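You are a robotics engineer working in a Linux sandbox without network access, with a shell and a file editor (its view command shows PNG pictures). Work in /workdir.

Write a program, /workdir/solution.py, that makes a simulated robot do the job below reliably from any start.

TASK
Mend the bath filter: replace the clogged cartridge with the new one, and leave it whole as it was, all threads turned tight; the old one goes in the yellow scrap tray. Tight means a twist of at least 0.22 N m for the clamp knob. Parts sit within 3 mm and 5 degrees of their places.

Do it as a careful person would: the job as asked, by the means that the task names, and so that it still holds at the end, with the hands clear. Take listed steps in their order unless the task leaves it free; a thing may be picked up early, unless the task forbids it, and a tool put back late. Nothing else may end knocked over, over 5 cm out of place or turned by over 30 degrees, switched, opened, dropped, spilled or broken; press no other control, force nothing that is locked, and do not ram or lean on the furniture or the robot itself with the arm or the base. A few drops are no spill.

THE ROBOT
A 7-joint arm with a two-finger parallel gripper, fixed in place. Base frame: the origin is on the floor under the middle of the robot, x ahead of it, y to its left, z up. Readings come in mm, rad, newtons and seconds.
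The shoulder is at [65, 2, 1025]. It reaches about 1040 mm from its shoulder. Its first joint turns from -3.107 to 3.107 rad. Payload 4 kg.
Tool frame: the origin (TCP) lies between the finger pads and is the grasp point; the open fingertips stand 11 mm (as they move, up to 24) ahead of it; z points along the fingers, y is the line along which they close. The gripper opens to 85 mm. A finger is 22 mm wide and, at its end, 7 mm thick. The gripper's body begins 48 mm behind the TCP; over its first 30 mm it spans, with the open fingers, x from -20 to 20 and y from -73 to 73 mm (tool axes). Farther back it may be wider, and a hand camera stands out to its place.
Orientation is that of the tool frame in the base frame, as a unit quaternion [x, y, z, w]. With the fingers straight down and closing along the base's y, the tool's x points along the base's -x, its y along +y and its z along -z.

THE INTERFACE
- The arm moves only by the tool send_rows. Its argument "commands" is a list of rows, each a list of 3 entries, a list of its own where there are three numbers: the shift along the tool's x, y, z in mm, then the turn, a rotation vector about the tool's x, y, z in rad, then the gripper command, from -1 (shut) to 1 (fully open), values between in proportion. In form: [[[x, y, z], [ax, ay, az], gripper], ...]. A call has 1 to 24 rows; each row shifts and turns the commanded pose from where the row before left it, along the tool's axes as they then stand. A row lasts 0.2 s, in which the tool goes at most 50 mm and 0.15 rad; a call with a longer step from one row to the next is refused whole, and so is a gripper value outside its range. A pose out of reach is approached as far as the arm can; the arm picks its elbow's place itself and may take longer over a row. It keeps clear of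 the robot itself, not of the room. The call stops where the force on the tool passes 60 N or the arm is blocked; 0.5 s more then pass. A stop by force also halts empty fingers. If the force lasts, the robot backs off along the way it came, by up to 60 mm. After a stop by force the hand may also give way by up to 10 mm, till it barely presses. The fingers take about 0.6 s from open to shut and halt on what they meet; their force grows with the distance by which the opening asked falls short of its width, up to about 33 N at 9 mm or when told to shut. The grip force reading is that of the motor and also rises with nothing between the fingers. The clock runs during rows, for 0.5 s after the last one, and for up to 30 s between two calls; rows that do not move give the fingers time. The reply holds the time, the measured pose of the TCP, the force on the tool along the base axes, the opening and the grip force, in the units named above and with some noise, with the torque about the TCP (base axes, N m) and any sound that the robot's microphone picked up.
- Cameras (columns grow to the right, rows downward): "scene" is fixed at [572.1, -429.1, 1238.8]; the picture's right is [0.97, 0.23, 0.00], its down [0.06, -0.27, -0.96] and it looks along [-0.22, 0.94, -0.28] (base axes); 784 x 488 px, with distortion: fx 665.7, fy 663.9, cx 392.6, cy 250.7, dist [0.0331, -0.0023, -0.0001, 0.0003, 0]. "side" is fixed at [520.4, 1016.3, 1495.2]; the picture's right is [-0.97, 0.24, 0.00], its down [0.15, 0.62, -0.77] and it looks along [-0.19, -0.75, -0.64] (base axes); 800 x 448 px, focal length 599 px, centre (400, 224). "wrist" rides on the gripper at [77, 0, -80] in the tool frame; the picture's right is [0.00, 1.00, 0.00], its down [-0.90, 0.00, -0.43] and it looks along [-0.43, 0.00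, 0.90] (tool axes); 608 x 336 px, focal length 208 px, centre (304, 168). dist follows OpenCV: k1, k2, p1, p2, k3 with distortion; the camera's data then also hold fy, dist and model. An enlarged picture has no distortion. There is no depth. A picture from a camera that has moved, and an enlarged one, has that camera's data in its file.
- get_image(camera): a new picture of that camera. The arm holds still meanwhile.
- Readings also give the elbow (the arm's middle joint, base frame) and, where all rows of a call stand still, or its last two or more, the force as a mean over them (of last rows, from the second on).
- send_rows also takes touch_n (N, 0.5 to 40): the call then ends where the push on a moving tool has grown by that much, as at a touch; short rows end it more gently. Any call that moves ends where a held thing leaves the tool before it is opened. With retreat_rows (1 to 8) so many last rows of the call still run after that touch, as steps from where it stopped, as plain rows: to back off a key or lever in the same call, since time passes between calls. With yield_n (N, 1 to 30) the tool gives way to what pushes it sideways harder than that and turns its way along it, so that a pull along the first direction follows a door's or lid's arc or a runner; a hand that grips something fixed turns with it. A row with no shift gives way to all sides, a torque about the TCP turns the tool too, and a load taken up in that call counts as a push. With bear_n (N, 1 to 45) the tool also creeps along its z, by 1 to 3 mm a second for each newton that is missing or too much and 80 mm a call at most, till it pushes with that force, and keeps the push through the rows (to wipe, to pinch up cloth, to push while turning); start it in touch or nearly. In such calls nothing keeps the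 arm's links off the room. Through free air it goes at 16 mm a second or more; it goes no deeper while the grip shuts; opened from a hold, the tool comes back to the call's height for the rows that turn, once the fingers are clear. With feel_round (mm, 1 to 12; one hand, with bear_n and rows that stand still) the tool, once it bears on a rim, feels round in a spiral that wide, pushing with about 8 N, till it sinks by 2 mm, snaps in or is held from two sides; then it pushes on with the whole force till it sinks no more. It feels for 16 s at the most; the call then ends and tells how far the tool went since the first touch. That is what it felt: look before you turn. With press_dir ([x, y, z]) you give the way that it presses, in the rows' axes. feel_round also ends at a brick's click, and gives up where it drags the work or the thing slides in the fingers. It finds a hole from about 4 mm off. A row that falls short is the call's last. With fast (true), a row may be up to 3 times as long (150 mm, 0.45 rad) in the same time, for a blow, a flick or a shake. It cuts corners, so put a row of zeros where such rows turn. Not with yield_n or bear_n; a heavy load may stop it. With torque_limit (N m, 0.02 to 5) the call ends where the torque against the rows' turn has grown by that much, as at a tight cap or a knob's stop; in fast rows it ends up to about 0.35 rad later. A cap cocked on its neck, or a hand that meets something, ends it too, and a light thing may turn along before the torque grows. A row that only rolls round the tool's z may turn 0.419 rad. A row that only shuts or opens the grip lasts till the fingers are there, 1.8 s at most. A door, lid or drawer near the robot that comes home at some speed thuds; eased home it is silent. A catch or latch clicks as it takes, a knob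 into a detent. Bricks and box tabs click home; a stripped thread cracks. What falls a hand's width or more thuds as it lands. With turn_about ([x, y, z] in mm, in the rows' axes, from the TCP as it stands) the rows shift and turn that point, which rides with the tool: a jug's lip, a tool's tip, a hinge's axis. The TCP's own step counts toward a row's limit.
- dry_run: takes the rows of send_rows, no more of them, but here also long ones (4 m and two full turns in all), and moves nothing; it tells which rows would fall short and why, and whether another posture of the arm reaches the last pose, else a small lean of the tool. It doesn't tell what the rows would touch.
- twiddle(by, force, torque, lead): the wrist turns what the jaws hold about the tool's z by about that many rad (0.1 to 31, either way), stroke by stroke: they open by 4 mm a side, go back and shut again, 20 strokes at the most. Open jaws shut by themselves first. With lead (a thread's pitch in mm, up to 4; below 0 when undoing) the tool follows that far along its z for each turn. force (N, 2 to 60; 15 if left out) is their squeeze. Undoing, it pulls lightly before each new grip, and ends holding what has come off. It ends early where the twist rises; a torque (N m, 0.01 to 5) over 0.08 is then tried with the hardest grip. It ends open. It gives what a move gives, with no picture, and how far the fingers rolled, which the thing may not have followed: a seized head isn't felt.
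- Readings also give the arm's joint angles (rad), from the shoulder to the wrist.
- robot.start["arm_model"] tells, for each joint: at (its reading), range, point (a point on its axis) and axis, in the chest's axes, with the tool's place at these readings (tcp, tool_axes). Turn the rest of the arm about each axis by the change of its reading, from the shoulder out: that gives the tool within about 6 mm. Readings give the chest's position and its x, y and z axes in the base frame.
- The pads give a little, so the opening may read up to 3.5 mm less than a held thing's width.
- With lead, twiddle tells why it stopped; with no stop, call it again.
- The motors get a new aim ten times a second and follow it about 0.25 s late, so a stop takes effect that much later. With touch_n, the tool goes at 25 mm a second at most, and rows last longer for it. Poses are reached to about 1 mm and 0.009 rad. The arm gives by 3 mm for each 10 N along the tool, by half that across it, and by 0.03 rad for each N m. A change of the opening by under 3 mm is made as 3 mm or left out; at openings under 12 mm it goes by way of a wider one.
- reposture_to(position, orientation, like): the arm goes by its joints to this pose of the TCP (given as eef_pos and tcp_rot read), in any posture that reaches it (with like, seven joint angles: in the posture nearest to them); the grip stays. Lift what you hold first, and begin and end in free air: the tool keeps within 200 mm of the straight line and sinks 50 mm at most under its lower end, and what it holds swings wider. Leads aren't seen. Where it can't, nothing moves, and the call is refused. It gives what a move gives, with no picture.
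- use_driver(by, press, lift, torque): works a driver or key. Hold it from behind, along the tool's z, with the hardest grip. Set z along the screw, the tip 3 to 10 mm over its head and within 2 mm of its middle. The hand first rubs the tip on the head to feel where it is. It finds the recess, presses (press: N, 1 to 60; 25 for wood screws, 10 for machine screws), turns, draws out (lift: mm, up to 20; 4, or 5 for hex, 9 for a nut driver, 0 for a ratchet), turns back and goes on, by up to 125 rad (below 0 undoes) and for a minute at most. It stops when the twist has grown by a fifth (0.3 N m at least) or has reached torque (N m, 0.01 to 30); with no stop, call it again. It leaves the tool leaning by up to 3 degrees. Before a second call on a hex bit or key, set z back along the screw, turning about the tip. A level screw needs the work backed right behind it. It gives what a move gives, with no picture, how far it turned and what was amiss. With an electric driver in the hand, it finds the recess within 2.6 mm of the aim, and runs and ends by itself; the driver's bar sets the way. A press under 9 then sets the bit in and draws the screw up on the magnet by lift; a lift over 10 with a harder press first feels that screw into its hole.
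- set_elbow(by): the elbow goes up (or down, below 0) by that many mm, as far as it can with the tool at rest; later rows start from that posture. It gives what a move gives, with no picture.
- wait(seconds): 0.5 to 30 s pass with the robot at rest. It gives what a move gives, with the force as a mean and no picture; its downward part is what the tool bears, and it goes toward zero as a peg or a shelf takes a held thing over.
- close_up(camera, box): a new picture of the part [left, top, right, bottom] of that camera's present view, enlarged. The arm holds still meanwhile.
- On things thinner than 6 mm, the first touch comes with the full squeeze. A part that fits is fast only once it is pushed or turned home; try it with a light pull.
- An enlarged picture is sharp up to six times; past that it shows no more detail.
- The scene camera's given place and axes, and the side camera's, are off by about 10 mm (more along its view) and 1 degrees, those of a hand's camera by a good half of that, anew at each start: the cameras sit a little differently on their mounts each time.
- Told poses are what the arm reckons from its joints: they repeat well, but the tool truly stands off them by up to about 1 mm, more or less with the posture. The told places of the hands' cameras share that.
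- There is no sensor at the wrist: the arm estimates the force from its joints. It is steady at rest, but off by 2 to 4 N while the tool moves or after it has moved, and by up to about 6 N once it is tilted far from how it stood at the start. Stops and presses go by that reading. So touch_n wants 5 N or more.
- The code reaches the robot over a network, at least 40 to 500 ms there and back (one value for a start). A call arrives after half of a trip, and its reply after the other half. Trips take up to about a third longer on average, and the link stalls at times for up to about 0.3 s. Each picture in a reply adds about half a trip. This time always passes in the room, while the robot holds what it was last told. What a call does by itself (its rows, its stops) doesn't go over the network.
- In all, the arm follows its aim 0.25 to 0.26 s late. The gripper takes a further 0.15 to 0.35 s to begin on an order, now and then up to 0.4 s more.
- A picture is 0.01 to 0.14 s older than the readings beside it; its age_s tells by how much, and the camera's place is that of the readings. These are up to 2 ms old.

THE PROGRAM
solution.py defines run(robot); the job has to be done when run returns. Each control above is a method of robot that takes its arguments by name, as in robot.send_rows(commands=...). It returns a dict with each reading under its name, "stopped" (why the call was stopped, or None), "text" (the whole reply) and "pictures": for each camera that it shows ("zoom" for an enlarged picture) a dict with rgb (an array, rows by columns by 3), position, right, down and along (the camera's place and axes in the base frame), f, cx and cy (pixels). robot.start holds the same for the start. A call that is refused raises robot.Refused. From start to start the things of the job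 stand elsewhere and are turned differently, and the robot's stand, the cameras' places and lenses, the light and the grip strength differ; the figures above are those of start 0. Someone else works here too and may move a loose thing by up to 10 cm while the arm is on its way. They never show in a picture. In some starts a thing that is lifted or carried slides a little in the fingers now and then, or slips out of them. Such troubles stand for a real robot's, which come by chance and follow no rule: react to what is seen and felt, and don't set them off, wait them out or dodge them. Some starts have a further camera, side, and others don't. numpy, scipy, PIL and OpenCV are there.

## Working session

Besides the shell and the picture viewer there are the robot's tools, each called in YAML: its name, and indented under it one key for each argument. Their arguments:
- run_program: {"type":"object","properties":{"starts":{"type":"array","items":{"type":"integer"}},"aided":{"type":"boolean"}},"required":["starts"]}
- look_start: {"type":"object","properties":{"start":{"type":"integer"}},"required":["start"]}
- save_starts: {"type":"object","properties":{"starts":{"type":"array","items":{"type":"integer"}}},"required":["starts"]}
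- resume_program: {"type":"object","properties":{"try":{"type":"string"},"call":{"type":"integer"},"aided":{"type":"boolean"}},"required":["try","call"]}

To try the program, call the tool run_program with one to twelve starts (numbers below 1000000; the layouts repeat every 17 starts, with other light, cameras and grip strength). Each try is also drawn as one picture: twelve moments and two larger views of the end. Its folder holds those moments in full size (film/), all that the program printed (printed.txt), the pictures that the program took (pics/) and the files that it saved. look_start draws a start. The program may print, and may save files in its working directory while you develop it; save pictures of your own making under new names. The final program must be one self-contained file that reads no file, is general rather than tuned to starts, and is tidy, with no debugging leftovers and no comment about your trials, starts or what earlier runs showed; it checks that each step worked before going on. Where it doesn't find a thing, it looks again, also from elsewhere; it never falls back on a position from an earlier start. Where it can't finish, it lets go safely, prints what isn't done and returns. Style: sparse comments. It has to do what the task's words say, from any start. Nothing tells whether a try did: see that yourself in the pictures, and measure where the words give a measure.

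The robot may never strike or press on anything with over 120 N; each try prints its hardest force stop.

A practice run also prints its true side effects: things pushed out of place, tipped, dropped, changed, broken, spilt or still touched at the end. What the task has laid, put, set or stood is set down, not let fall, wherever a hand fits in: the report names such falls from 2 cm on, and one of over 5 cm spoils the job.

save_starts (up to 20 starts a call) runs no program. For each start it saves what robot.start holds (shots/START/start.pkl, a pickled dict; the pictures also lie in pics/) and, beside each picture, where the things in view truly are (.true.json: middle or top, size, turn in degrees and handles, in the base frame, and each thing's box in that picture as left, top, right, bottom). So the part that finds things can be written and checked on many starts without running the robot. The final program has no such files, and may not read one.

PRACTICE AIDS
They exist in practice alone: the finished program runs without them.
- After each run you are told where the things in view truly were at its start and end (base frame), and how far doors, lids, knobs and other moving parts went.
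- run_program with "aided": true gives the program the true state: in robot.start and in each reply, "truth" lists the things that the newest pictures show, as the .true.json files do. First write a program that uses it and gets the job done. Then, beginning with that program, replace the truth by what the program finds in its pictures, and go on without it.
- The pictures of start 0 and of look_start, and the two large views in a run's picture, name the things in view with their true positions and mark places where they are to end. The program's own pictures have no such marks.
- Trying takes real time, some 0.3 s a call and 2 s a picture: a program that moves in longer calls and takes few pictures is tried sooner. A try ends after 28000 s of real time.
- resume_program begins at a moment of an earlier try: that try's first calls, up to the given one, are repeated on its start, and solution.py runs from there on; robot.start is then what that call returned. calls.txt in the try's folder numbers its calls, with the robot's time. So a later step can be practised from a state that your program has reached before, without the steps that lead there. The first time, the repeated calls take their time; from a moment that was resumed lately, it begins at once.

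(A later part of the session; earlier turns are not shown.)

View /tmp/m.png

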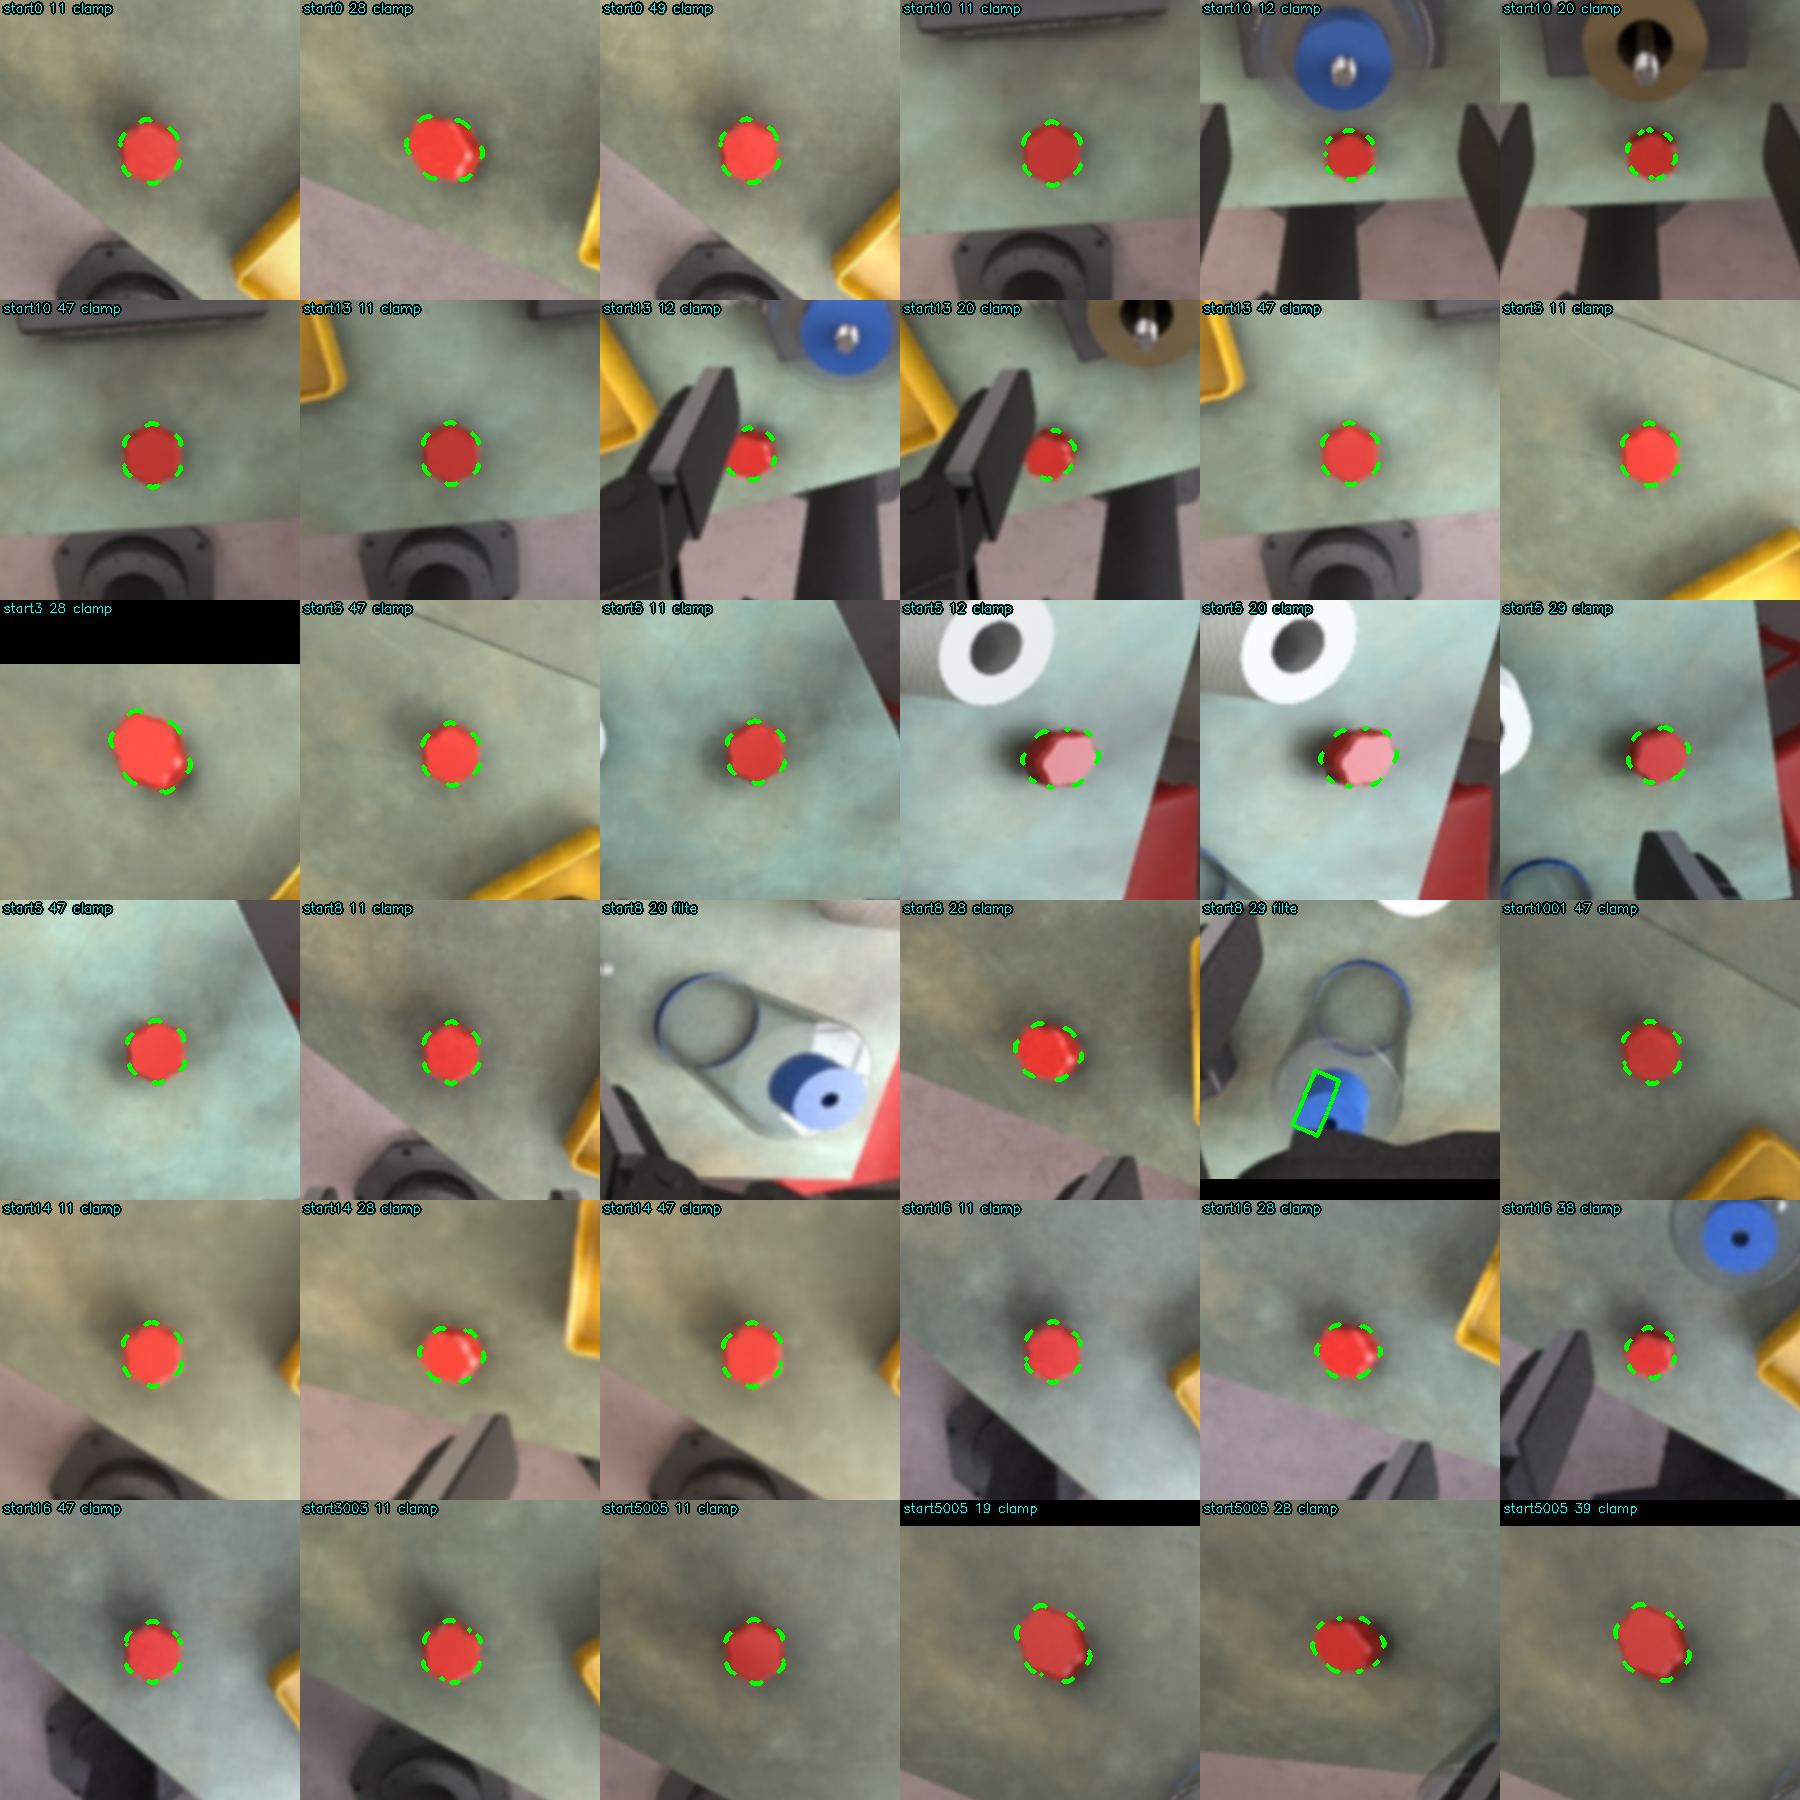

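```bash
cd /workdir; ls; ls src dev; cat src/a_vision.py
```

```text
dev
ls_starts.py
pics
runs
shots
solution.py
src
start0
dev:
aid.py
base.py
calall.py
data.py
e1.py
fk.py
knobfit.py
knobfit2.py
mont.py
mounts.pkl
ortho.py
parts.py
shapefit.py
sm.py
sumaid.py
wide.py

src:
a_vision.py
"""Mend the bath filter: knob off, bowl off, swap the cartridge, bowl on, knob tight.

Lengths are in mm, angles in rad. A part's frame lies in the middle of its top face, z along its axis.
"""
from dataclasses import dataclass

import cv2
import numpy as np
from scipy.optimize import least_squares
from scipy.spatial.transform import Rotation

UP = np.array([0.0, 0.0, 1.0])


# ---------------------------------------------------------------- geometry

def turn(vector):
    return Rotation.from_rotvec(vector).as_matrix()


def angle_of(R):
    return Rotation.from_matrix(R).magnitude()


def unit(v):
    return v / np.maximum(np.linalg.norm(v, axis=-1, keepdims=True), 1e-9)


def heading(angle):
    return np.stack([np.cos(angle), np.sin(angle), 0 * angle], -1)


def wrap(angle, period=2 * np.pi):
    return (angle + period / 2) % period - period / 2


def apart(a, b):
    return np.linalg.norm((a - b)[..., :2], axis=-1)


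def swing(a, b):
    """The shortest rotation that takes direction a to direction b."""
    normal = np.cross(a, b)
    return turn(unit(normal) * np.arctan2(np.linalg.norm(normal), a @ b))


class Pose:
    def __init__(self, p, R=np.eye(3)):
        self.p, self.R = np.array(p, float), np.array(R, float)

    def __matmul__(self, other):
        return Pose(self.at(other.p), self.R @ other.R)

    def at(self, points):
        return np.asarray(points) @ self.R.T + self.p

    def local(self, points):
        return (points - self.p) @ self.R

    def inverse(self):
        return Pose(-self.p @ self.R, self.R.T)

    def shifted(self, by):
        return Pose(self.p + by, self.R)

    def nudged(self, twist):
        return self @ Pose(twist[:3], turn(twist[3:6]))

    @property
    def axis(self):
        return self.R[:, 2]

    @property
    def tilt(self):
        return np.arccos(np.clip(self.R[2, 2], -1, 1))


# ---------------------------------------------------------------- the parts

@dataclass(frozen=True)
class Part:
    name: str
    colour: str
    height: float
    drums: tuple      # visible cylinders: (radius, top, bottom)
    bores: tuple      # visible holes: (radius, z)
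    solid: tuple      # outer profile: (radius, z)
    grip: float       # depth of the fingertips under the top face
    rests: tuple      # tilts at which it can lie
    reversible: bool = False

    @property
    def radius(self):
        return self.drums[0][0]

    def rise(self, tilt):
        """Height of the top's middle over the part's lowest point."""
        return max(r * np.sin(tilt) - z * np.cos(tilt) for r, z in self.solid)

    def hull(self):
        ring = heading(np.linspace(0, 2 * np.pi, 12, endpoint=False))
        return np.vstack([r * ring + z * UP for r, z in self.solid])


KNOB = Part('clamp knob', 'red', 26, ((21, -2, -18),), (),
            ((21, 0), (21, -19), (10, -26)), 20, (0, 0.66, np.pi / 2, np.pi))
BOWL = Part('filter bowl', 'blue', 132, ((19, 0, -20), (41.6, -124, -131.3)), ((4.7, 0),),
            ((19, 0), (41.5, -22), (41.5, -132)), 13, (0, np.pi / 2))
OLD, NEW = (Part(name, colour, 100, ((28, 0, -99.5),), ((12.85, 0), (12.85, -99.5)),
                 ((28, 0), (28, -100)), 26, (0, np.pi / 2), True)
            for name, colour in (('clogged cartridge', 'brown'), ('new cartridge', 'white')))


def lobed_rings():
    a = np.linspace(0, 2 * np.pi, 360, endpoint=False)
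    ring = 21.05 * (1 + 0.07 * np.cos(6 * a))[:, None] * heading(a)
    return np.vstack([0.82 * ring, ring - 3.9 * UP, ring - 18.2 * UP])


KNOB_POINTS = lobed_rings()


def outline(part, eyes, count):
    """Edge points, their tangents and their visibility, for each eye given in the part's frame."""
    ring = heading(np.linspace(0, 2 * np.pi, count, endpoint=False))
    along = np.cross(UP, ring)
    points, tangents, seen = [], [], []

    def add(P, T, visible):
        shape = (len(eyes), P.shape[-2])
        points.append(np.broadcast_to(P, shape + (3,)))
        tangents.append(np.broadcast_to(T, shape + (3,)))
        seen.append(np.broadcast_to(visible, shape))

    height, out = eyes[:, 2:], np.linalg.norm(eyes[:, :2], axis=1, keepdims=True)
    bearing = np.arctan2(eyes[:, 1:2], eyes[:, :1])
    for radius, top, bottom in part.drums:
        facing = eyes @ ring.T > radius
        add(radius * ring + top * UP, along, facing | (height > top))
        add(radius * ring + bottom * UP, along, facing | (height < bottom))
        z = np.linspace(top, bottom, int(count * (top - bottom) / (6 * radius)) + 2)[1:-1]
        for side in (-1, 1):
            flank = bearing + side * np.arccos(np.minimum(radius / np.maximum(out, 1e-6), 1))
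            add(radius * heading(flank) + z[:, None] * UP, UP, out > 1.3 * radius)
    for radius, z in part.bores:
        add(radius * ring[::2] + z * UP, along[::2], height > 15 if z == 0 else height < z - 15)
    return np.concatenate(points, 1), np.concatenate(tangents, 1), np.concatenate(seen, 1)


# ---------------------------------------------------------------- pictures

def sample(image, pixels):
    flat = pixels.reshape(-1, 2).astype(np.float32)
    padded = np.pad(flat, ((0, -len(flat) % 1024), (0, 0))).reshape(-1, 1024, 2)
    values = cv2.remap(image, padded, None, cv2.INTER_LINEAR, borderMode=cv2.BORDER_REPLICATE)
    return values.reshape((-1,) + image.shape[2:])[:len(flat)].reshape(pixels.shape[:-1] + image.shape[2:])


def ramp(x, low, high):
    return np.clip((x - low) / (high - low), 0, 1).astype(np.float32)


def fingertip(opening):
    """How far the fingertips stand ahead of the TCP."""
    return np.interp(opening, [0, 20, 40, 56, 70, 85], [24, 23.7, 22, 19.5, 16, 11])


class View:
    """A picture with its camera; for the wrist camera also the hand that is in it."""

    def __init__(self, picture, mount=np.zeros(6), hand=None, opening=85.0):
        axes = np.array([picture['right'], picture['down'], picture['along']]).T
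        self.told = Pose(picture['position'], Rotation.from_matrix(axes).as_matrix())
        self.camera = self.told.nudged(mount)
        self.f, self.centre = picture['f'], np.array([picture['cx'], picture['cy']])
        self.hand, self.opening = hand, opening
        self.rgb = cv2.GaussianBlur(np.asarray(picture['rgb'], np.float32), (0, 0), 1.0)
        self.size = np.array(self.rgb.shape[1::-1])
        r, g, b = cv2.split(np.log(self.rgb + 10))
        self.light, self.green, self.warm = (r + g + b) / 3, g - (r + b) / 2, r - b

    def project(self, points, camera=None):
        q = (camera or self.camera).local(points)
        return q[..., :2] / np.maximum(q[..., 2:], 1) * self.f + self.centre - 0.5

    def ray(self, pixels):
        xy = (np.asarray(pixels) + 0.5 - self.centre) / self.f
        return unit(np.concatenate([xy, np.ones_like(xy[..., :1])], -1)) @ self.camera.R.T

    def on_level(self, pixels, z):
        ray = self.ray(pixels)
        return self.camera.p + ray * (z - self.camera.p[2]) / np.minimum(ray[..., 2:], -1e-3)

    def scale(self, points):
        """Pixels per mm."""
        return self.f / np.maximum(self.camera.local(points)[..., 2], 1)

    def frames(self, pixels):
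        return np.all((pixels > 2) & (pixels < self.size - 3), -1)

    def shows(self, points):
        """Which points are in the picture and not behind a finger."""
        inside = self.frames(self.project(points))
        if self.hand is not None:
            eye, q = self.hand.local(self.camera.p), self.hand.local(points)
            for x in (12, 4, -4, -12):
                share = (eye[0] - x) / np.maximum(eye[0] - q[..., 0], 1e-3)
                back = fingertip(self.opening) + 2 - (eye[2] + share * (q[..., 2] - eye[2]))
                out = abs(eye[1] + share * (q[..., 1] - eye[1])) - self.opening / 2
                inside &= ~((share < 1) & (back > 0) & (out > -1) & (out < 10 + 0.6 * back))
        return inside

    def likeness(self, colour):
        green, warm = self.green, self.warm
        if colour == 'red':
            return ramp(-green, 0.08, 0.2) * ramp(warm, 0.15, 0.35)
        if colour == 'blue':
            return ramp(-warm, 0.3, 0.55)
        if colour == 'yellow':
            return ramp(green, 0.2, 0.35) * ramp(warm, 0.6, 0.9)
        if colour == 'brown':
            return ramp(warm, 0.25, 0.4) * ramp(green, -0.06, -0.02) * ramp(-green, -0.25, -0.17)
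        return ramp(-abs(green), -0.06, -0.03) * ramp(-abs(warm - 0.03), -0.25, -0.15) * ramp(self.light, 4.2, 4.9)

    def contrast(self, colour):
        """Channels in which the edges of a thing of that colour stand out, against the local brightness."""
        mix = {'red': [[0.8, -0.8, 0], [0, 0, 0], [0, 0, 0]],
               'blue': [[0.2, 0.2, 0.2], [-1.2, 0, 1.2], [0, 0, 0]],
               'brown': [[0.33, 0.33, 0.33], [-1, 2, -1], [1, 0, -1]],
               'white': [[0.33, 0.33, 0.33], [-2, 4, -2], [0.7, 0, -0.7]]}[colour]
        return cv2.merge([*cv2.split(self.rgb @ np.float32(mix).T), self.rgb.mean(-1) + 10])


# ---------------------------------------------------------------- fitting parts to pictures

def normals_at(view, points, tangents):
    d = unit(view.project(points + 0.2 * tangents) - view.project(points))
    return np.stack([d[..., 1], -d[..., 0]], -1)


def expected_edges(part, pose, view):
    if part is KNOB:
        normals = heading(np.linspace(0, 2 * np.pi, 120, endpoint=False))[:, :2]
        points = KNOB_POINTS[np.argmax(view.project(pose.at(KNOB_POINTS)) @ normals.T, 0)]
    else:
        points, tangents, seen = (a[0] for a in outline(part, pose.local(view.camera.p)[None], 72))
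        points = points[seen]
        normals = normals_at(view, pose.at(points), tangents[seen] @ pose.R.T)
    shown = view.shows(pose.at(points))
    return points[shown], normals[shown]


def nearest_edges(image, pixels, normals, span):
    """The offset along each normal of the best edge within span pixels, and its strength."""
    steps = np.arange(-np.ceil(span) - 2, np.ceil(span) + 3)
    across = normals[:, ::-1] * [1, -1]
    line = pixels[:, None] + steps[:, None] * normals[:, None]
    profile = np.mean([sample(image, line + k * across[:, None]) for k in (-1.5, 0, 1.5)], 0)
    slope = np.linalg.norm(profile[:, 2:, :3] - profile[:, :-2, :3], axis=-1) / profile[..., 3].mean(1)[:, None]
    left, mid, right = slope[:, :-2], slope[:, 1:-1], slope[:, 2:]
    merit = np.sqrt(np.minimum(mid, 0.4)) * np.exp(-(steps[2:-2] / span) ** 2) * ((mid >= left) & (mid > right))
    best = np.arange(len(pixels)), merit.argmax(1)
    peak = (right - left)[best] / np.maximum(2 * (2 * mid - left - right)[best], 1e-6)
    return steps[2:-2][best[1]] + np.clip(peak, -0.5, 0.5), ramp(mid[best], 0.015, 0.08) * (merit[best] > 0)


def refine(part, pose, views, slack=(20, 0.3), spans=(5, 3, 1.5, 0.8, 0.6), calibrate=False):
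    """Fit the pose to the edges in the views; slack is how far (mm, rad) it may stray from the guess.

    Returns the pose, the share of its outline that lies on edges, and the camera's mounting error.
    """
    images = [view.contrast(part.colour) for view in views]
    prior = np.array([slack[0]] * 3 + [slack[1]] * 2 + [1 if part is KNOB else 1e-4] + ([10] * 3 + [0.02] * 3) * calibrate)
    x, share = np.zeros(len(prior)), 0.0
    for span in spans:
        now, found = pose.nudged(x), []
        for view, image in zip(views, images):
            if calibrate:
                view.camera = view.told.nudged(x[6:])
            points, normals = expected_edges(part, now, view)
            if len(points) < 12:
                return pose, 0.0, x[6:]
            pixels, scale = view.project(now.at(points)), float(view.scale(now.p))
            offsets, strength = nearest_edges(image, pixels, normals, max(span * scale, 2))
            tolerance = max(span * scale / 3, 0.6)
            found.append((view, points, normals, np.sum(pixels * normals, 1) + offsets, strength, tolerance))

        def misses(x):
            moved = pose.nudged(x)
            return [(np.sum(view.project(moved.at(points), view.told.nudged(x[6:]) if calibrate else None)
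                            * normals, 1) - target) / tolerance
                    for view, points, normals, target, _, tolerance in found]

        strengths = np.concatenate([f[4] for f in found])
        for _ in range(4):
            miss = np.concatenate(misses(x))
            weight = strengths / (1 + miss ** 2)
            J = np.stack([(np.concatenate(misses(x + 1e-4 * e)) - miss) / 1e-4 for e in np.eye(len(x))], 1)
            stiffness = 3 / prior ** 2
            x = x - np.linalg.solve(J.T * weight @ J + np.diag(stiffness), J.T * weight @ miss + stiffness * x)
        share = np.mean(strengths * (abs(np.concatenate(misses(x))) < 1.5))
    return pose.nudged(x), share, x[6:]


def colour_points(part):
    radius, top, bottom = part.drums[0]
    ring = 0.72 * radius * heading(np.linspace(0, 2 * np.pi, 8, endpoint=False))
    return np.vstack([ring + (top + share * (bottom - top)) * UP for share in (0.02, 0.3, 0.85)])


def scores(part, view, tops, turns, blur):
    """How well the picture's edges and colours suit each of many poses."""
    sigma = max(0.7, blur * float(view.scale(tops.mean(0))))
    image = cv2.GaussianBlur(view.contrast(part.colour), (0, 0), sigma)
    dy, dx = (d[..., :3] * (2 + 2 * sigma) / image[..., 3:] for d in np.gradient(image, axis=(0, 1)))
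    tensor = cv2.merge([np.sum(a * b, -1) for a, b in ((dx, dx), (dx, dy), (dy, dy))])
    likeness, result = view.likeness(part.colour), []
    for i in range(0, len(tops), 2000):
        p, R = tops[i:i + 2000, None], turns[i:i + 2000].transpose(0, 2, 1)
        points, tangents, seen = outline(part, ((view.camera.p - p) @ R.transpose(0, 2, 1))[:, 0], 24)
        points = points @ R + p
        pixels = view.project(points)
        nx, ny = np.moveaxis(normals_at(view, points, tangents @ R), -1, 0)
        xx, xy, yy = np.moveaxis(sample(tensor, pixels), -1, 0)
        across = np.maximum(xx * nx * nx + 2 * xy * nx * ny + yy * ny * ny, 0)
        edge = ramp(np.sqrt(across), 0.03, 0.3) * (across / (xx + yy + 1e-6)) ** 2 * view.frames(pixels)
        colour = sample(likeness, view.project(colour_points(part) @ R + p)).mean(1)
        result.append(np.sum(edge * seen, 1) / seen.sum(1) * colour ** 2)
    return np.concatenate(result)


def verified(part, pose, view, slack=(20, 0.2), span=5):
    """The refined pose and its merit, which is 0 if the picture doesn't bear it out."""
    spins = (0, 0.35, -0.35) if part is KNOB else (0,)
    pose, share, _ = max((refine(part, pose.nudged([0, 0, 0, 0, 0, spin]), [view], slack, (span, 3, 1.5, 0.8, 0.6))
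                          for spin in spins), key=lambda fit: fit[1])
    points = pose.at(colour_points(part))
    shown = view.shows(points)
    colour = sample(view.likeness(part.colour), view.project(points))[shown].sum() / max(shown.sum(), 8)
    return pose, share * colour * (share > 0.5 and colour > 0.5)


def best_of(part, view, tops, turns, blur, slack, count=5):
    """The best verified pose out of many guesses, or None."""
    best, merit = None, 0
    rating = scores(part, view, tops, turns, blur) if len(tops) else np.zeros(1)
    least = max(0.06, 0.5 * rating.max())
    for _ in range(count):
        i = rating.argmax()
        if rating[i] < least:
            break
        pose, value = verified(part, Pose(tops[i], turns[i]), view, slack, 4)
        if value > merit + 0.02:
            best, merit = pose, value
        rating[(np.linalg.norm(tops - tops[i], axis=1) < 12) & (turns[:, :, 2] @ turns[i, :, 2] > 0.85)] = 0
    return best


def search(part, view, near, radius, floors, tilts):
    """Look for the part at rest on any of the floors, within the radius."""
    step, depth = 4.0, (part.drums[0][1] + part.drums[0][2]) / 2
    steps = np.arange(-radius, radius + 1, step)
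    grid = np.stack(np.meshgrid(steps, steps, [0]), -1).reshape(-1, 3)
    grid = grid[np.linalg.norm(grid, axis=1) <= radius] + near * [1, 1, 0]
    side = int(part.radius * view.scale(np.r_[near[:2], floors[0] + 30])) | 1
    patches = cv2.blur(view.likeness(part.colour), (side, side))
    tops, turns = [], []
    for floor in floors:
        for tilt in tilts:
            middles = grid + (floor + part.rise(tilt) + depth * np.cos(tilt)) * UP
            pixels = view.project(middles)
            middles = middles[(sample(patches, pixels) > 0.3) & view.frames(pixels)]
            for way in np.radians(np.arange(0, 180 if part.reversible else 360, 12)) if 0 < tilt < 3 else [0.0]:
                R = turn(way * UP) @ turn([0, tilt, 0])
                tops.append(middles - depth * R[:, 2])
                turns.append(np.broadcast_to(R, (len(middles), 3, 3)))
    return best_of(part, view, np.concatenate(tops), np.concatenate(turns), 2.0, (20, 0.2))
```

```bash
cd /workdir; cat dev/aid.py; cat dev/data.py; cat dev/wide.py; cat dev/sm.py
```

```text
import numpy as np, pickle
from scipy.spatial.transform import Rotation as Rot
LOG=open('log.txt','w')
def print(*a): LOG.write(' '.join(str(x) for x in a)+'\n'); LOG.flush()
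UP = np.array([0,0,1.]); SH = np.array([65,2,1025.])
def rz(a): return Rot.from_euler('z', a).as_matrix()
def aim(az, lean=0, roll=0):
    return rz(az) @ Rot.from_euler('y', -lean).as_matrix() @ rz(roll) @ np.diag([1., -1., -1.])
def bearing(p): return np.arctan2(p[1]-SH[1], p[0]-SH[0])
def reach(p, R): return np.linalg.norm(p - 310*R[:,2] - SH)
def project(c, P):
    d = np.asarray(P, float) - c['position']
    z = d @ c['along']
    return np.stack([c['cx'] + c['f'] * (d @ c['right']) / z, c['cy'] + c['f'] * (d @ c['down']) / z], -1)
class Arm:
    def __init__(s, robot):
        s.r = robot; s.last = robot.start; s.g = 1.0; s.shots=[]; s.sync(); s.T={}
    @property
    def p(s): return np.array(s.last['eef_pos'], float)
    @property
    def R(s): return Rot.from_quat(s.last['tcp_rot']).as_matrix()
    def sync(s): s.cp, s.cR = s.p, s.R
    def note(s, tag):
        l = s.last
        print(tag, 't', l['time'], 'p', l['eef_pos'], 'F', l['force'], 'T', l['wrist_torque'], 'open', l['opening'], l['gripper_force'], 'j', np.round(l['joint angles'],2).tolist(), {k:v for k,v in l.items() if v is not None and k not in ('text','time','eef_pos','tcp_rot','force','wrist_torque','opening','gripper_force','joint angles','elbow','chest position','chest axes','truth','pictures','mean force') and not k.startswith('joints allow')})
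    def go(s, p, R=None, step=45, turn=0.14, **kw):
        p = np.array(p, float); R = s.cR if R is None else R
        p0, R0 = s.cp, s.cR
        rv = Rot.from_matrix(R0.T @ R).as_rotvec()
        n = int(max(1, np.ceil(np.linalg.norm(p - p0) / step), np.ceil(np.linalg.norm(rv) / turn)))
        rows = [[((R0 @ Rot.from_rotvec(rv * i / n).as_matrix()).T @ (p - p0) / n).tolist(), (rv / n).tolist(), s.g] for i in range(n)]
        s.cp, s.cR = p, R
        for i in range(0, len(rows), 24):
            s.last = s.r.send_rows(commands=rows[i:i+24], **kw)
            if s.last['stopped'] or np.linalg.norm(s.p-p)>8 and i+24>=len(rows): s.sync(); break
        s.note('go ' + str(np.round(p,1)))
        return s.last['stopped']
    def settle(s, p, R):
        for i in range(3):
            e = p - s.p; E = R @ s.R.T
            if np.linalg.norm(e) < 0.6 and Rot.from_matrix(E).magnitude() < 0.005: break
            s.go(s.cp + e, E @ s.cR)
        s.cp, s.cR = p, R
    def grip(s, w):
        s.g = w/42.5-1
        s.last = s.r.send_rows(commands=[[[0,0,0],[0,0,0],s.g]])
        s.note('grip')
    def shot(s, tag, cam='wrist', box=None):
        r = s.r.get_image(camera=cam) if box is None else s.r.close_up(camera=cam, box=box)
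        c = list(r['pictures'].values())[0]
        s.shots.append(dict(tag=tag, cam=c, truth=r.get('truth'), p=s.p, R=s.R, opening=s.last['opening'], joints=s.last['joint angles']))
        for t in r.get('truth',[]): s.T[t['name']]=t
        return c
    def zoom(s, tag, P, half):
        c = dict(position=s.p+s.R@[77,0,-80], right=s.R@[0,1,0], down=s.R@[-.9026,0,-.4305], along=s.R@[-.4305,0,.9026], f=208.3,cx=304,cy=168)
        x, y = project(c, P); h = min(168, max(28, half*208.3/((P-c['position'])@c['along'])))
        hx = min(304,h*608/336)
        x = np.clip(x, hx, 608-hx); y = np.clip(y, h, 336-h)
        return s.shot(tag, 'wrist', [int(x-hx), int(y-h), int(x+hx), int(y+h)])
    def where(s, n):
        t = s.T[n]; return np.array([*t['centre'][:2], t['foot_top_z'][1]])
    def held(s, n, tag):
        s.zoom(tag, s.p-[0,0,25], 55)
        t = s.T[n]; print('  HELD', tag, t['centre'], t['tilt'], t['yaw'], np.round(np.array(t['centre'])-s.p,1))
        if np.linalg.norm(np.array(t['centre'])-s.p)>95 or s.last['opening']<20:
            s.r.wait(seconds=3); s.shot('lost'); s.shot('lost','scene'); print(s.T[n]); raise RuntimeError('lost')

def run(robot):
    a = Arm(robot)
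    try: job(a, robot)
    except RuntimeError as e: print(e)
    finally: pickle.dump(a.shots, open('shots.pkl','wb'))

def job(a, robot):
    for t in robot.start['truth']: a.T[t['name']]=t
    k = a.where('clamp knob'); az = bearing(k)
    ray = np.array([np.cos(az), np.sin(az), 0])
    R = aim(az, 0.36); p = SH + ray*567; p[2]=1132
    a.last = robot.reposture_to(position=p.tolist(), orientation=Rot.from_matrix(R).as_quat().tolist(), like=[az,0.36,0,1.2,0,1.22,0]); a.cp,a.cR=p,R
    a.note('survey'); a.shot('survey')
    for i,(lean, roll, h) in enumerate([(0.4,0,110),(0,0,60),(0,2.0,30),(0,-2.0,30),(0,0,30)]):
        R = aim(az, lean, roll)
        if abs(roll)>1 and roll<0: a.go(k+h*UP, aim(az))
        a.go(k+h*UP, R); a.zoom('cal', k, 32)
    r0 = -1.57; r0 += (np.radians(a.T['clamp knob']['yaw']+30) - az - r0 + np.pi/6) % (np.pi/3) - np.pi/6
    R = aim(az,0,r0)
    a.go(k+30*UP, R); a.grip(58)
    a.go(k+4*UP, R, step=15); a.settle(k+4*UP, R)
    a.zoom('atknob', k, 35)
    Z=[0,0,0]; op=54/42.5-1
    for i in range(20):
        a.last = robot.send_rows(commands=[[Z,Z,-1]]+[[Z,[0,0,-np.pi/8],-1]]*8+[[[0,0,-0.6],Z,-1],[Z,Z,-1]]); a.note('turn')
        z0=a.p[2]
        a.last = robot.send_rows(commands=[[[0,0,-5],Z,-1],[Z,Z,-1]]); a.note('pull')
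        if a.p[2]-z0>3 and a.last['force'][2]>-4: break
        a.last = robot.send_rows(commands=[[[0,0,5],Z,-1],[Z,Z,op]]+[[Z,[0,0,np.pi/8],op]]*8)
    a.g=-1; a.sync(); R=aim(az)
    a.held('clamp knob','knob0')
    a.go(k+65*UP, step=15); a.go(k+65*UP, R)
    a.held('clamp knob','knob1')
    u = np.array([1,-1,0])/2**.5; v = np.array([1,1,0])/2**.5
    def carry(n, spot, R, h, zfloor=760):
        a.go([*spot[:2], a.cp[2]], R)
        a.held(n, 'over')
        d = a.p[2]-a.T[n]['foot_top_z'][0]
        a.go([*spot[:2], zfloor+d+12], R)
        a.held(n, 'low')
        a.go([*spot[:2], zfloor+d-12], R, touch_n=6)
    def fetch(n, R, dz, w, up):
        for i in range(4):
            P = a.where(n)
            Rn = R(P)
            a.go([*P[:2], max(a.cp[2],1000)] if i==0 else [*P[:2], P[2]+60], Rn)
            if i==0: a.shot('high '+n); P=a.where(n); a.go([*P[:2], P[2]+60], Rn)
            a.zoom('pre '+n, P, 45)
            if np.linalg.norm(a.where(n)-P)<3: break
            print('  MOVED', n, P, a.where(n))
        a.grip(w)
        a.go(P+dz*UP, Rn, step=20); a.settle(P+dz*UP, Rn)
        a.zoom('at '+n, P, 45)
        if np.linalg.norm(a.where(n)-P)>3: print('  MOVED LATE', n, P, a.where(n))
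        a.grip(0)
        a.held(n, 'got '+n)
        a.go(a.cp+25*UP, step=10)
        a.go([*a.cp[:2], up], step=25)
        a.held(n, 'up '+n)
    def leaned(P, z, lo=0.12):
        for t in np.arange(lo,0.8,0.02):
            if reach(np.array([*P[:2], z]), aim(bearing(P), t))<718: return aim(bearing(P), t)
    def tray():
        t=a.T['yellow scrap tray']; return np.array(t.get('top',t.get('centre')))
    def spot(extra):
        U,V=np.meshgrid(np.arange(-500,360,5.),np.arange(-200,130,5.)); P=k+U[...,None]*u+V[...,None]*v
        d=lambda q:np.linalg.norm((P-q)[...,:2],axis=-1)
        c=np.min([V+200+25,365-U,130-V,np.hypot(np.maximum(abs(U)-105,0),np.maximum(abs(V)-60,0)),d(tray())-100,d(a.where('new cartridge'))-50]+[d(q)-r for q,r in extra],0)
        sc=np.minimum(c,90)-0.02*d(k)-np.maximum(d(SH)-660,0)
        return P.reshape(-1,3)[sc.argmax()]
    bs = spot([]); ks = spot([(bs,70)])
    carry('clamp knob', ks, aim(bearing(ks)), 26)
    a.grip(62); a.go([*a.cp[:2], 1000]); a.shot('parked knob')
    Rb = leaned(k, 1115)
    fetch('filter bowl', lambda P: Rb, 10, 62, 1095)
    carry('filter bowl', bs, rz(bearing(bs)-az)@Rb, 132)
    a.grip(62); a.go([*a.cp[:2], 1000]); a.shot('parked bowl')
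    fetch('clogged cartridge', lambda P: Rb, -4, 85, 1055)
    a.shot('tray')
    tr = tray()
    carry('clogged cartridge', tr, rz(bearing(tr)-az)@Rb, 100, 764)
    a.grip(85); a.go([*a.cp[:2], 1000]); a.shot('parked old')
    fetch('new cartridge', lambda P: leaned(P,1055), -4, 85, 1055)
    lean = np.arccos(-a.cR[2,2]); R = aim(az, lean)
    a.go([*k[:2], 1055], R); a.held('new cartridge','over stud')
    a.go([*k[:2], 930], R, step=20); a.settle(a.cp, R); a.held('new cartridge','on stud')
    a.go([*k[:2], 885], R, touch_n=8); a.held('new cartridge','seated')
    a.grip(85); a.go([*k[:2], 1000]); a.zoom('fitted', k-50*UP, 50); print(a.T['new cartridge'])
    fetch('filter bowl', lambda P: rz(bearing(P)-az)@Rb, 10, 62, 1095)
    a.go([*k[:2], 1095], Rb); a.held('filter bowl','over stud')
    a.go([*k[:2], 985], Rb, step=20); a.settle(a.cp, Rb); a.held('filter bowl','on stud')
    a.go([*k[:2], 925], Rb, touch_n=8); a.held('filter bowl','seated')
    a.grip(62); a.go([*k[:2], 1000]); a.zoom('fitted', k-26*UP, 50); print(a.T['filter bowl'])
    fetch('clamp knob', lambda P: aim(bearing(P)), 2, 62, 1000)
    R = aim(az, 0, 2.0)
    a.go([*k[:2], 1000], R); a.held('clamp knob','over stud')
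    a.go([*k[:2], 975], R, step=20); a.settle(a.cp, R); a.held('clamp knob','on stud')
    a.go([*k[:2], 955], R, touch_n=6); a.held('clamp knob','seated')
    a.last = robot.send_rows(commands=[[[0,0,0],[0,0,0.2],-1]]*20, bear_n=6); a.note('start'); a.sync(); a.held('clamp knob','started')
    a.grip(58)
    for i in range(0):
        a.last = robot.twiddle(by=31, force=20, lead=1.25, torque=0.4); a.note('twiddle'); a.sync()
        a.shot('tw'); print(a.T['clamp knob'])
        if a.last['stopped']: break
    a.g=1
    a.go(a.cp+70*UP); a.zoom('end', k, 40); print(a.T['clamp knob'])
import pickle,glob,os
RUNS=['runs/009_start0']+[d for d in sorted(glob.glob('runs/010_*'))+sorted(glob.glob('runs/012_*')) if not d.endswith('010_start7')]
def load(d): return pickle.load(open(d+'/shots.pkl','rb'))
import sys,time
sys.path[:0]=['dev','src']
from parts import *
bad=[];L=[];n=0;t0=time.time()
for d in RUNS[int(sys.argv[1])::int(sys.argv[2])]:
    for i,s in enumerate(load(d)):
        tag=s['tag']
        if tag.split()[0] not in ('survey','parked','high','lost') or s['cam']['rgb'].shape[0]!=336: continue
        v=mk(s,M[d])
        for t in s['truth']:
            if t['name'] not in PARTS: continue
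            P=PARTS[t['name']]; c=np.array(t['centre'])
            if t['foot_top_z'][0]>770: continue
            px=v.project(c+[0,0,P.height/2])
            if not v.shows(c+[0,0,P.height/2]) or abs(px[0]-304)>200 or px[1]<40: continue
            f=search(P,v,c+[40,-30,0],150,[760],P.rests); n+=1
            e=None if f is None else f.at([0,0,-P.height/2])-c
            if f is None or np.linalg.norm(e)>8 or abs(np.degrees(f.tilt)-t['tilt'])>10:
                print(d,i,tag,P.name,t['tilt'],None if f is None else (np.round(e,1),round(np.degrees(f.tilt))))
                im=draw(v,P,f) if f else cv2.resize(v.rgb.astype(np.uint8),None,fx=2,fy=2)
                x,y=(v.project(c)*2).astype(int); im=np.pad(im,((150,150),(150,150),(0,0)))[y:y+300,x:x+300]
                bad.append(im); L.append(d[9:]+' %d '%i+P.name[:5])
print(n,len(bad),time.time()-t0)
if bad: mont(bad[:36],L,6,300)
import sys, pickle, numpy as np, cv2
from PIL import Image
def mont(ims, labels, cols, w, out='/tmp/m.png'):
    L=[]
    for im,l in zip(ims,labels):
        h=int(im.shape[0]*w/im.shape[1]); im=cv2.resize(np.ascontiguousarray(im),(w,h),interpolation=cv2.INTER_AREA if w<im.shape[1] else cv2.INTER_CUBIC)
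        cv2.putText(im,str(l),(3,12),0,0.42,(0,0,0),3);cv2.putText(im,str(l),(3,12),0,0.42,(0,255,255),1); L.append(im)
    H=max(i.shape[0] for i in L)
    L=[np.pad(i,((0,H-i.shape[0]),(0,0),(0,0))) for i in L]
    while len(L)%cols: L.append(L[0]*0)
    Image.fromarray(np.vstack([np.hstack(L[i:i+cols]) for i in range(0,len(L),cols)])).save(out)
if __name__=='__main__':
    S=pickle.load(open(f'runs/{sys.argv[1]}/shots.pkl','rb'))
    idx=list(range(len(S)))[eval('slice('+sys.argv[2]+')')]
    mont([S[i]['cam']['rgb'] for i in idx],[f"{i} {S[i]['tag']}" for i in idx],int(sys.argv[3]),int(sys.argv[4]))
```

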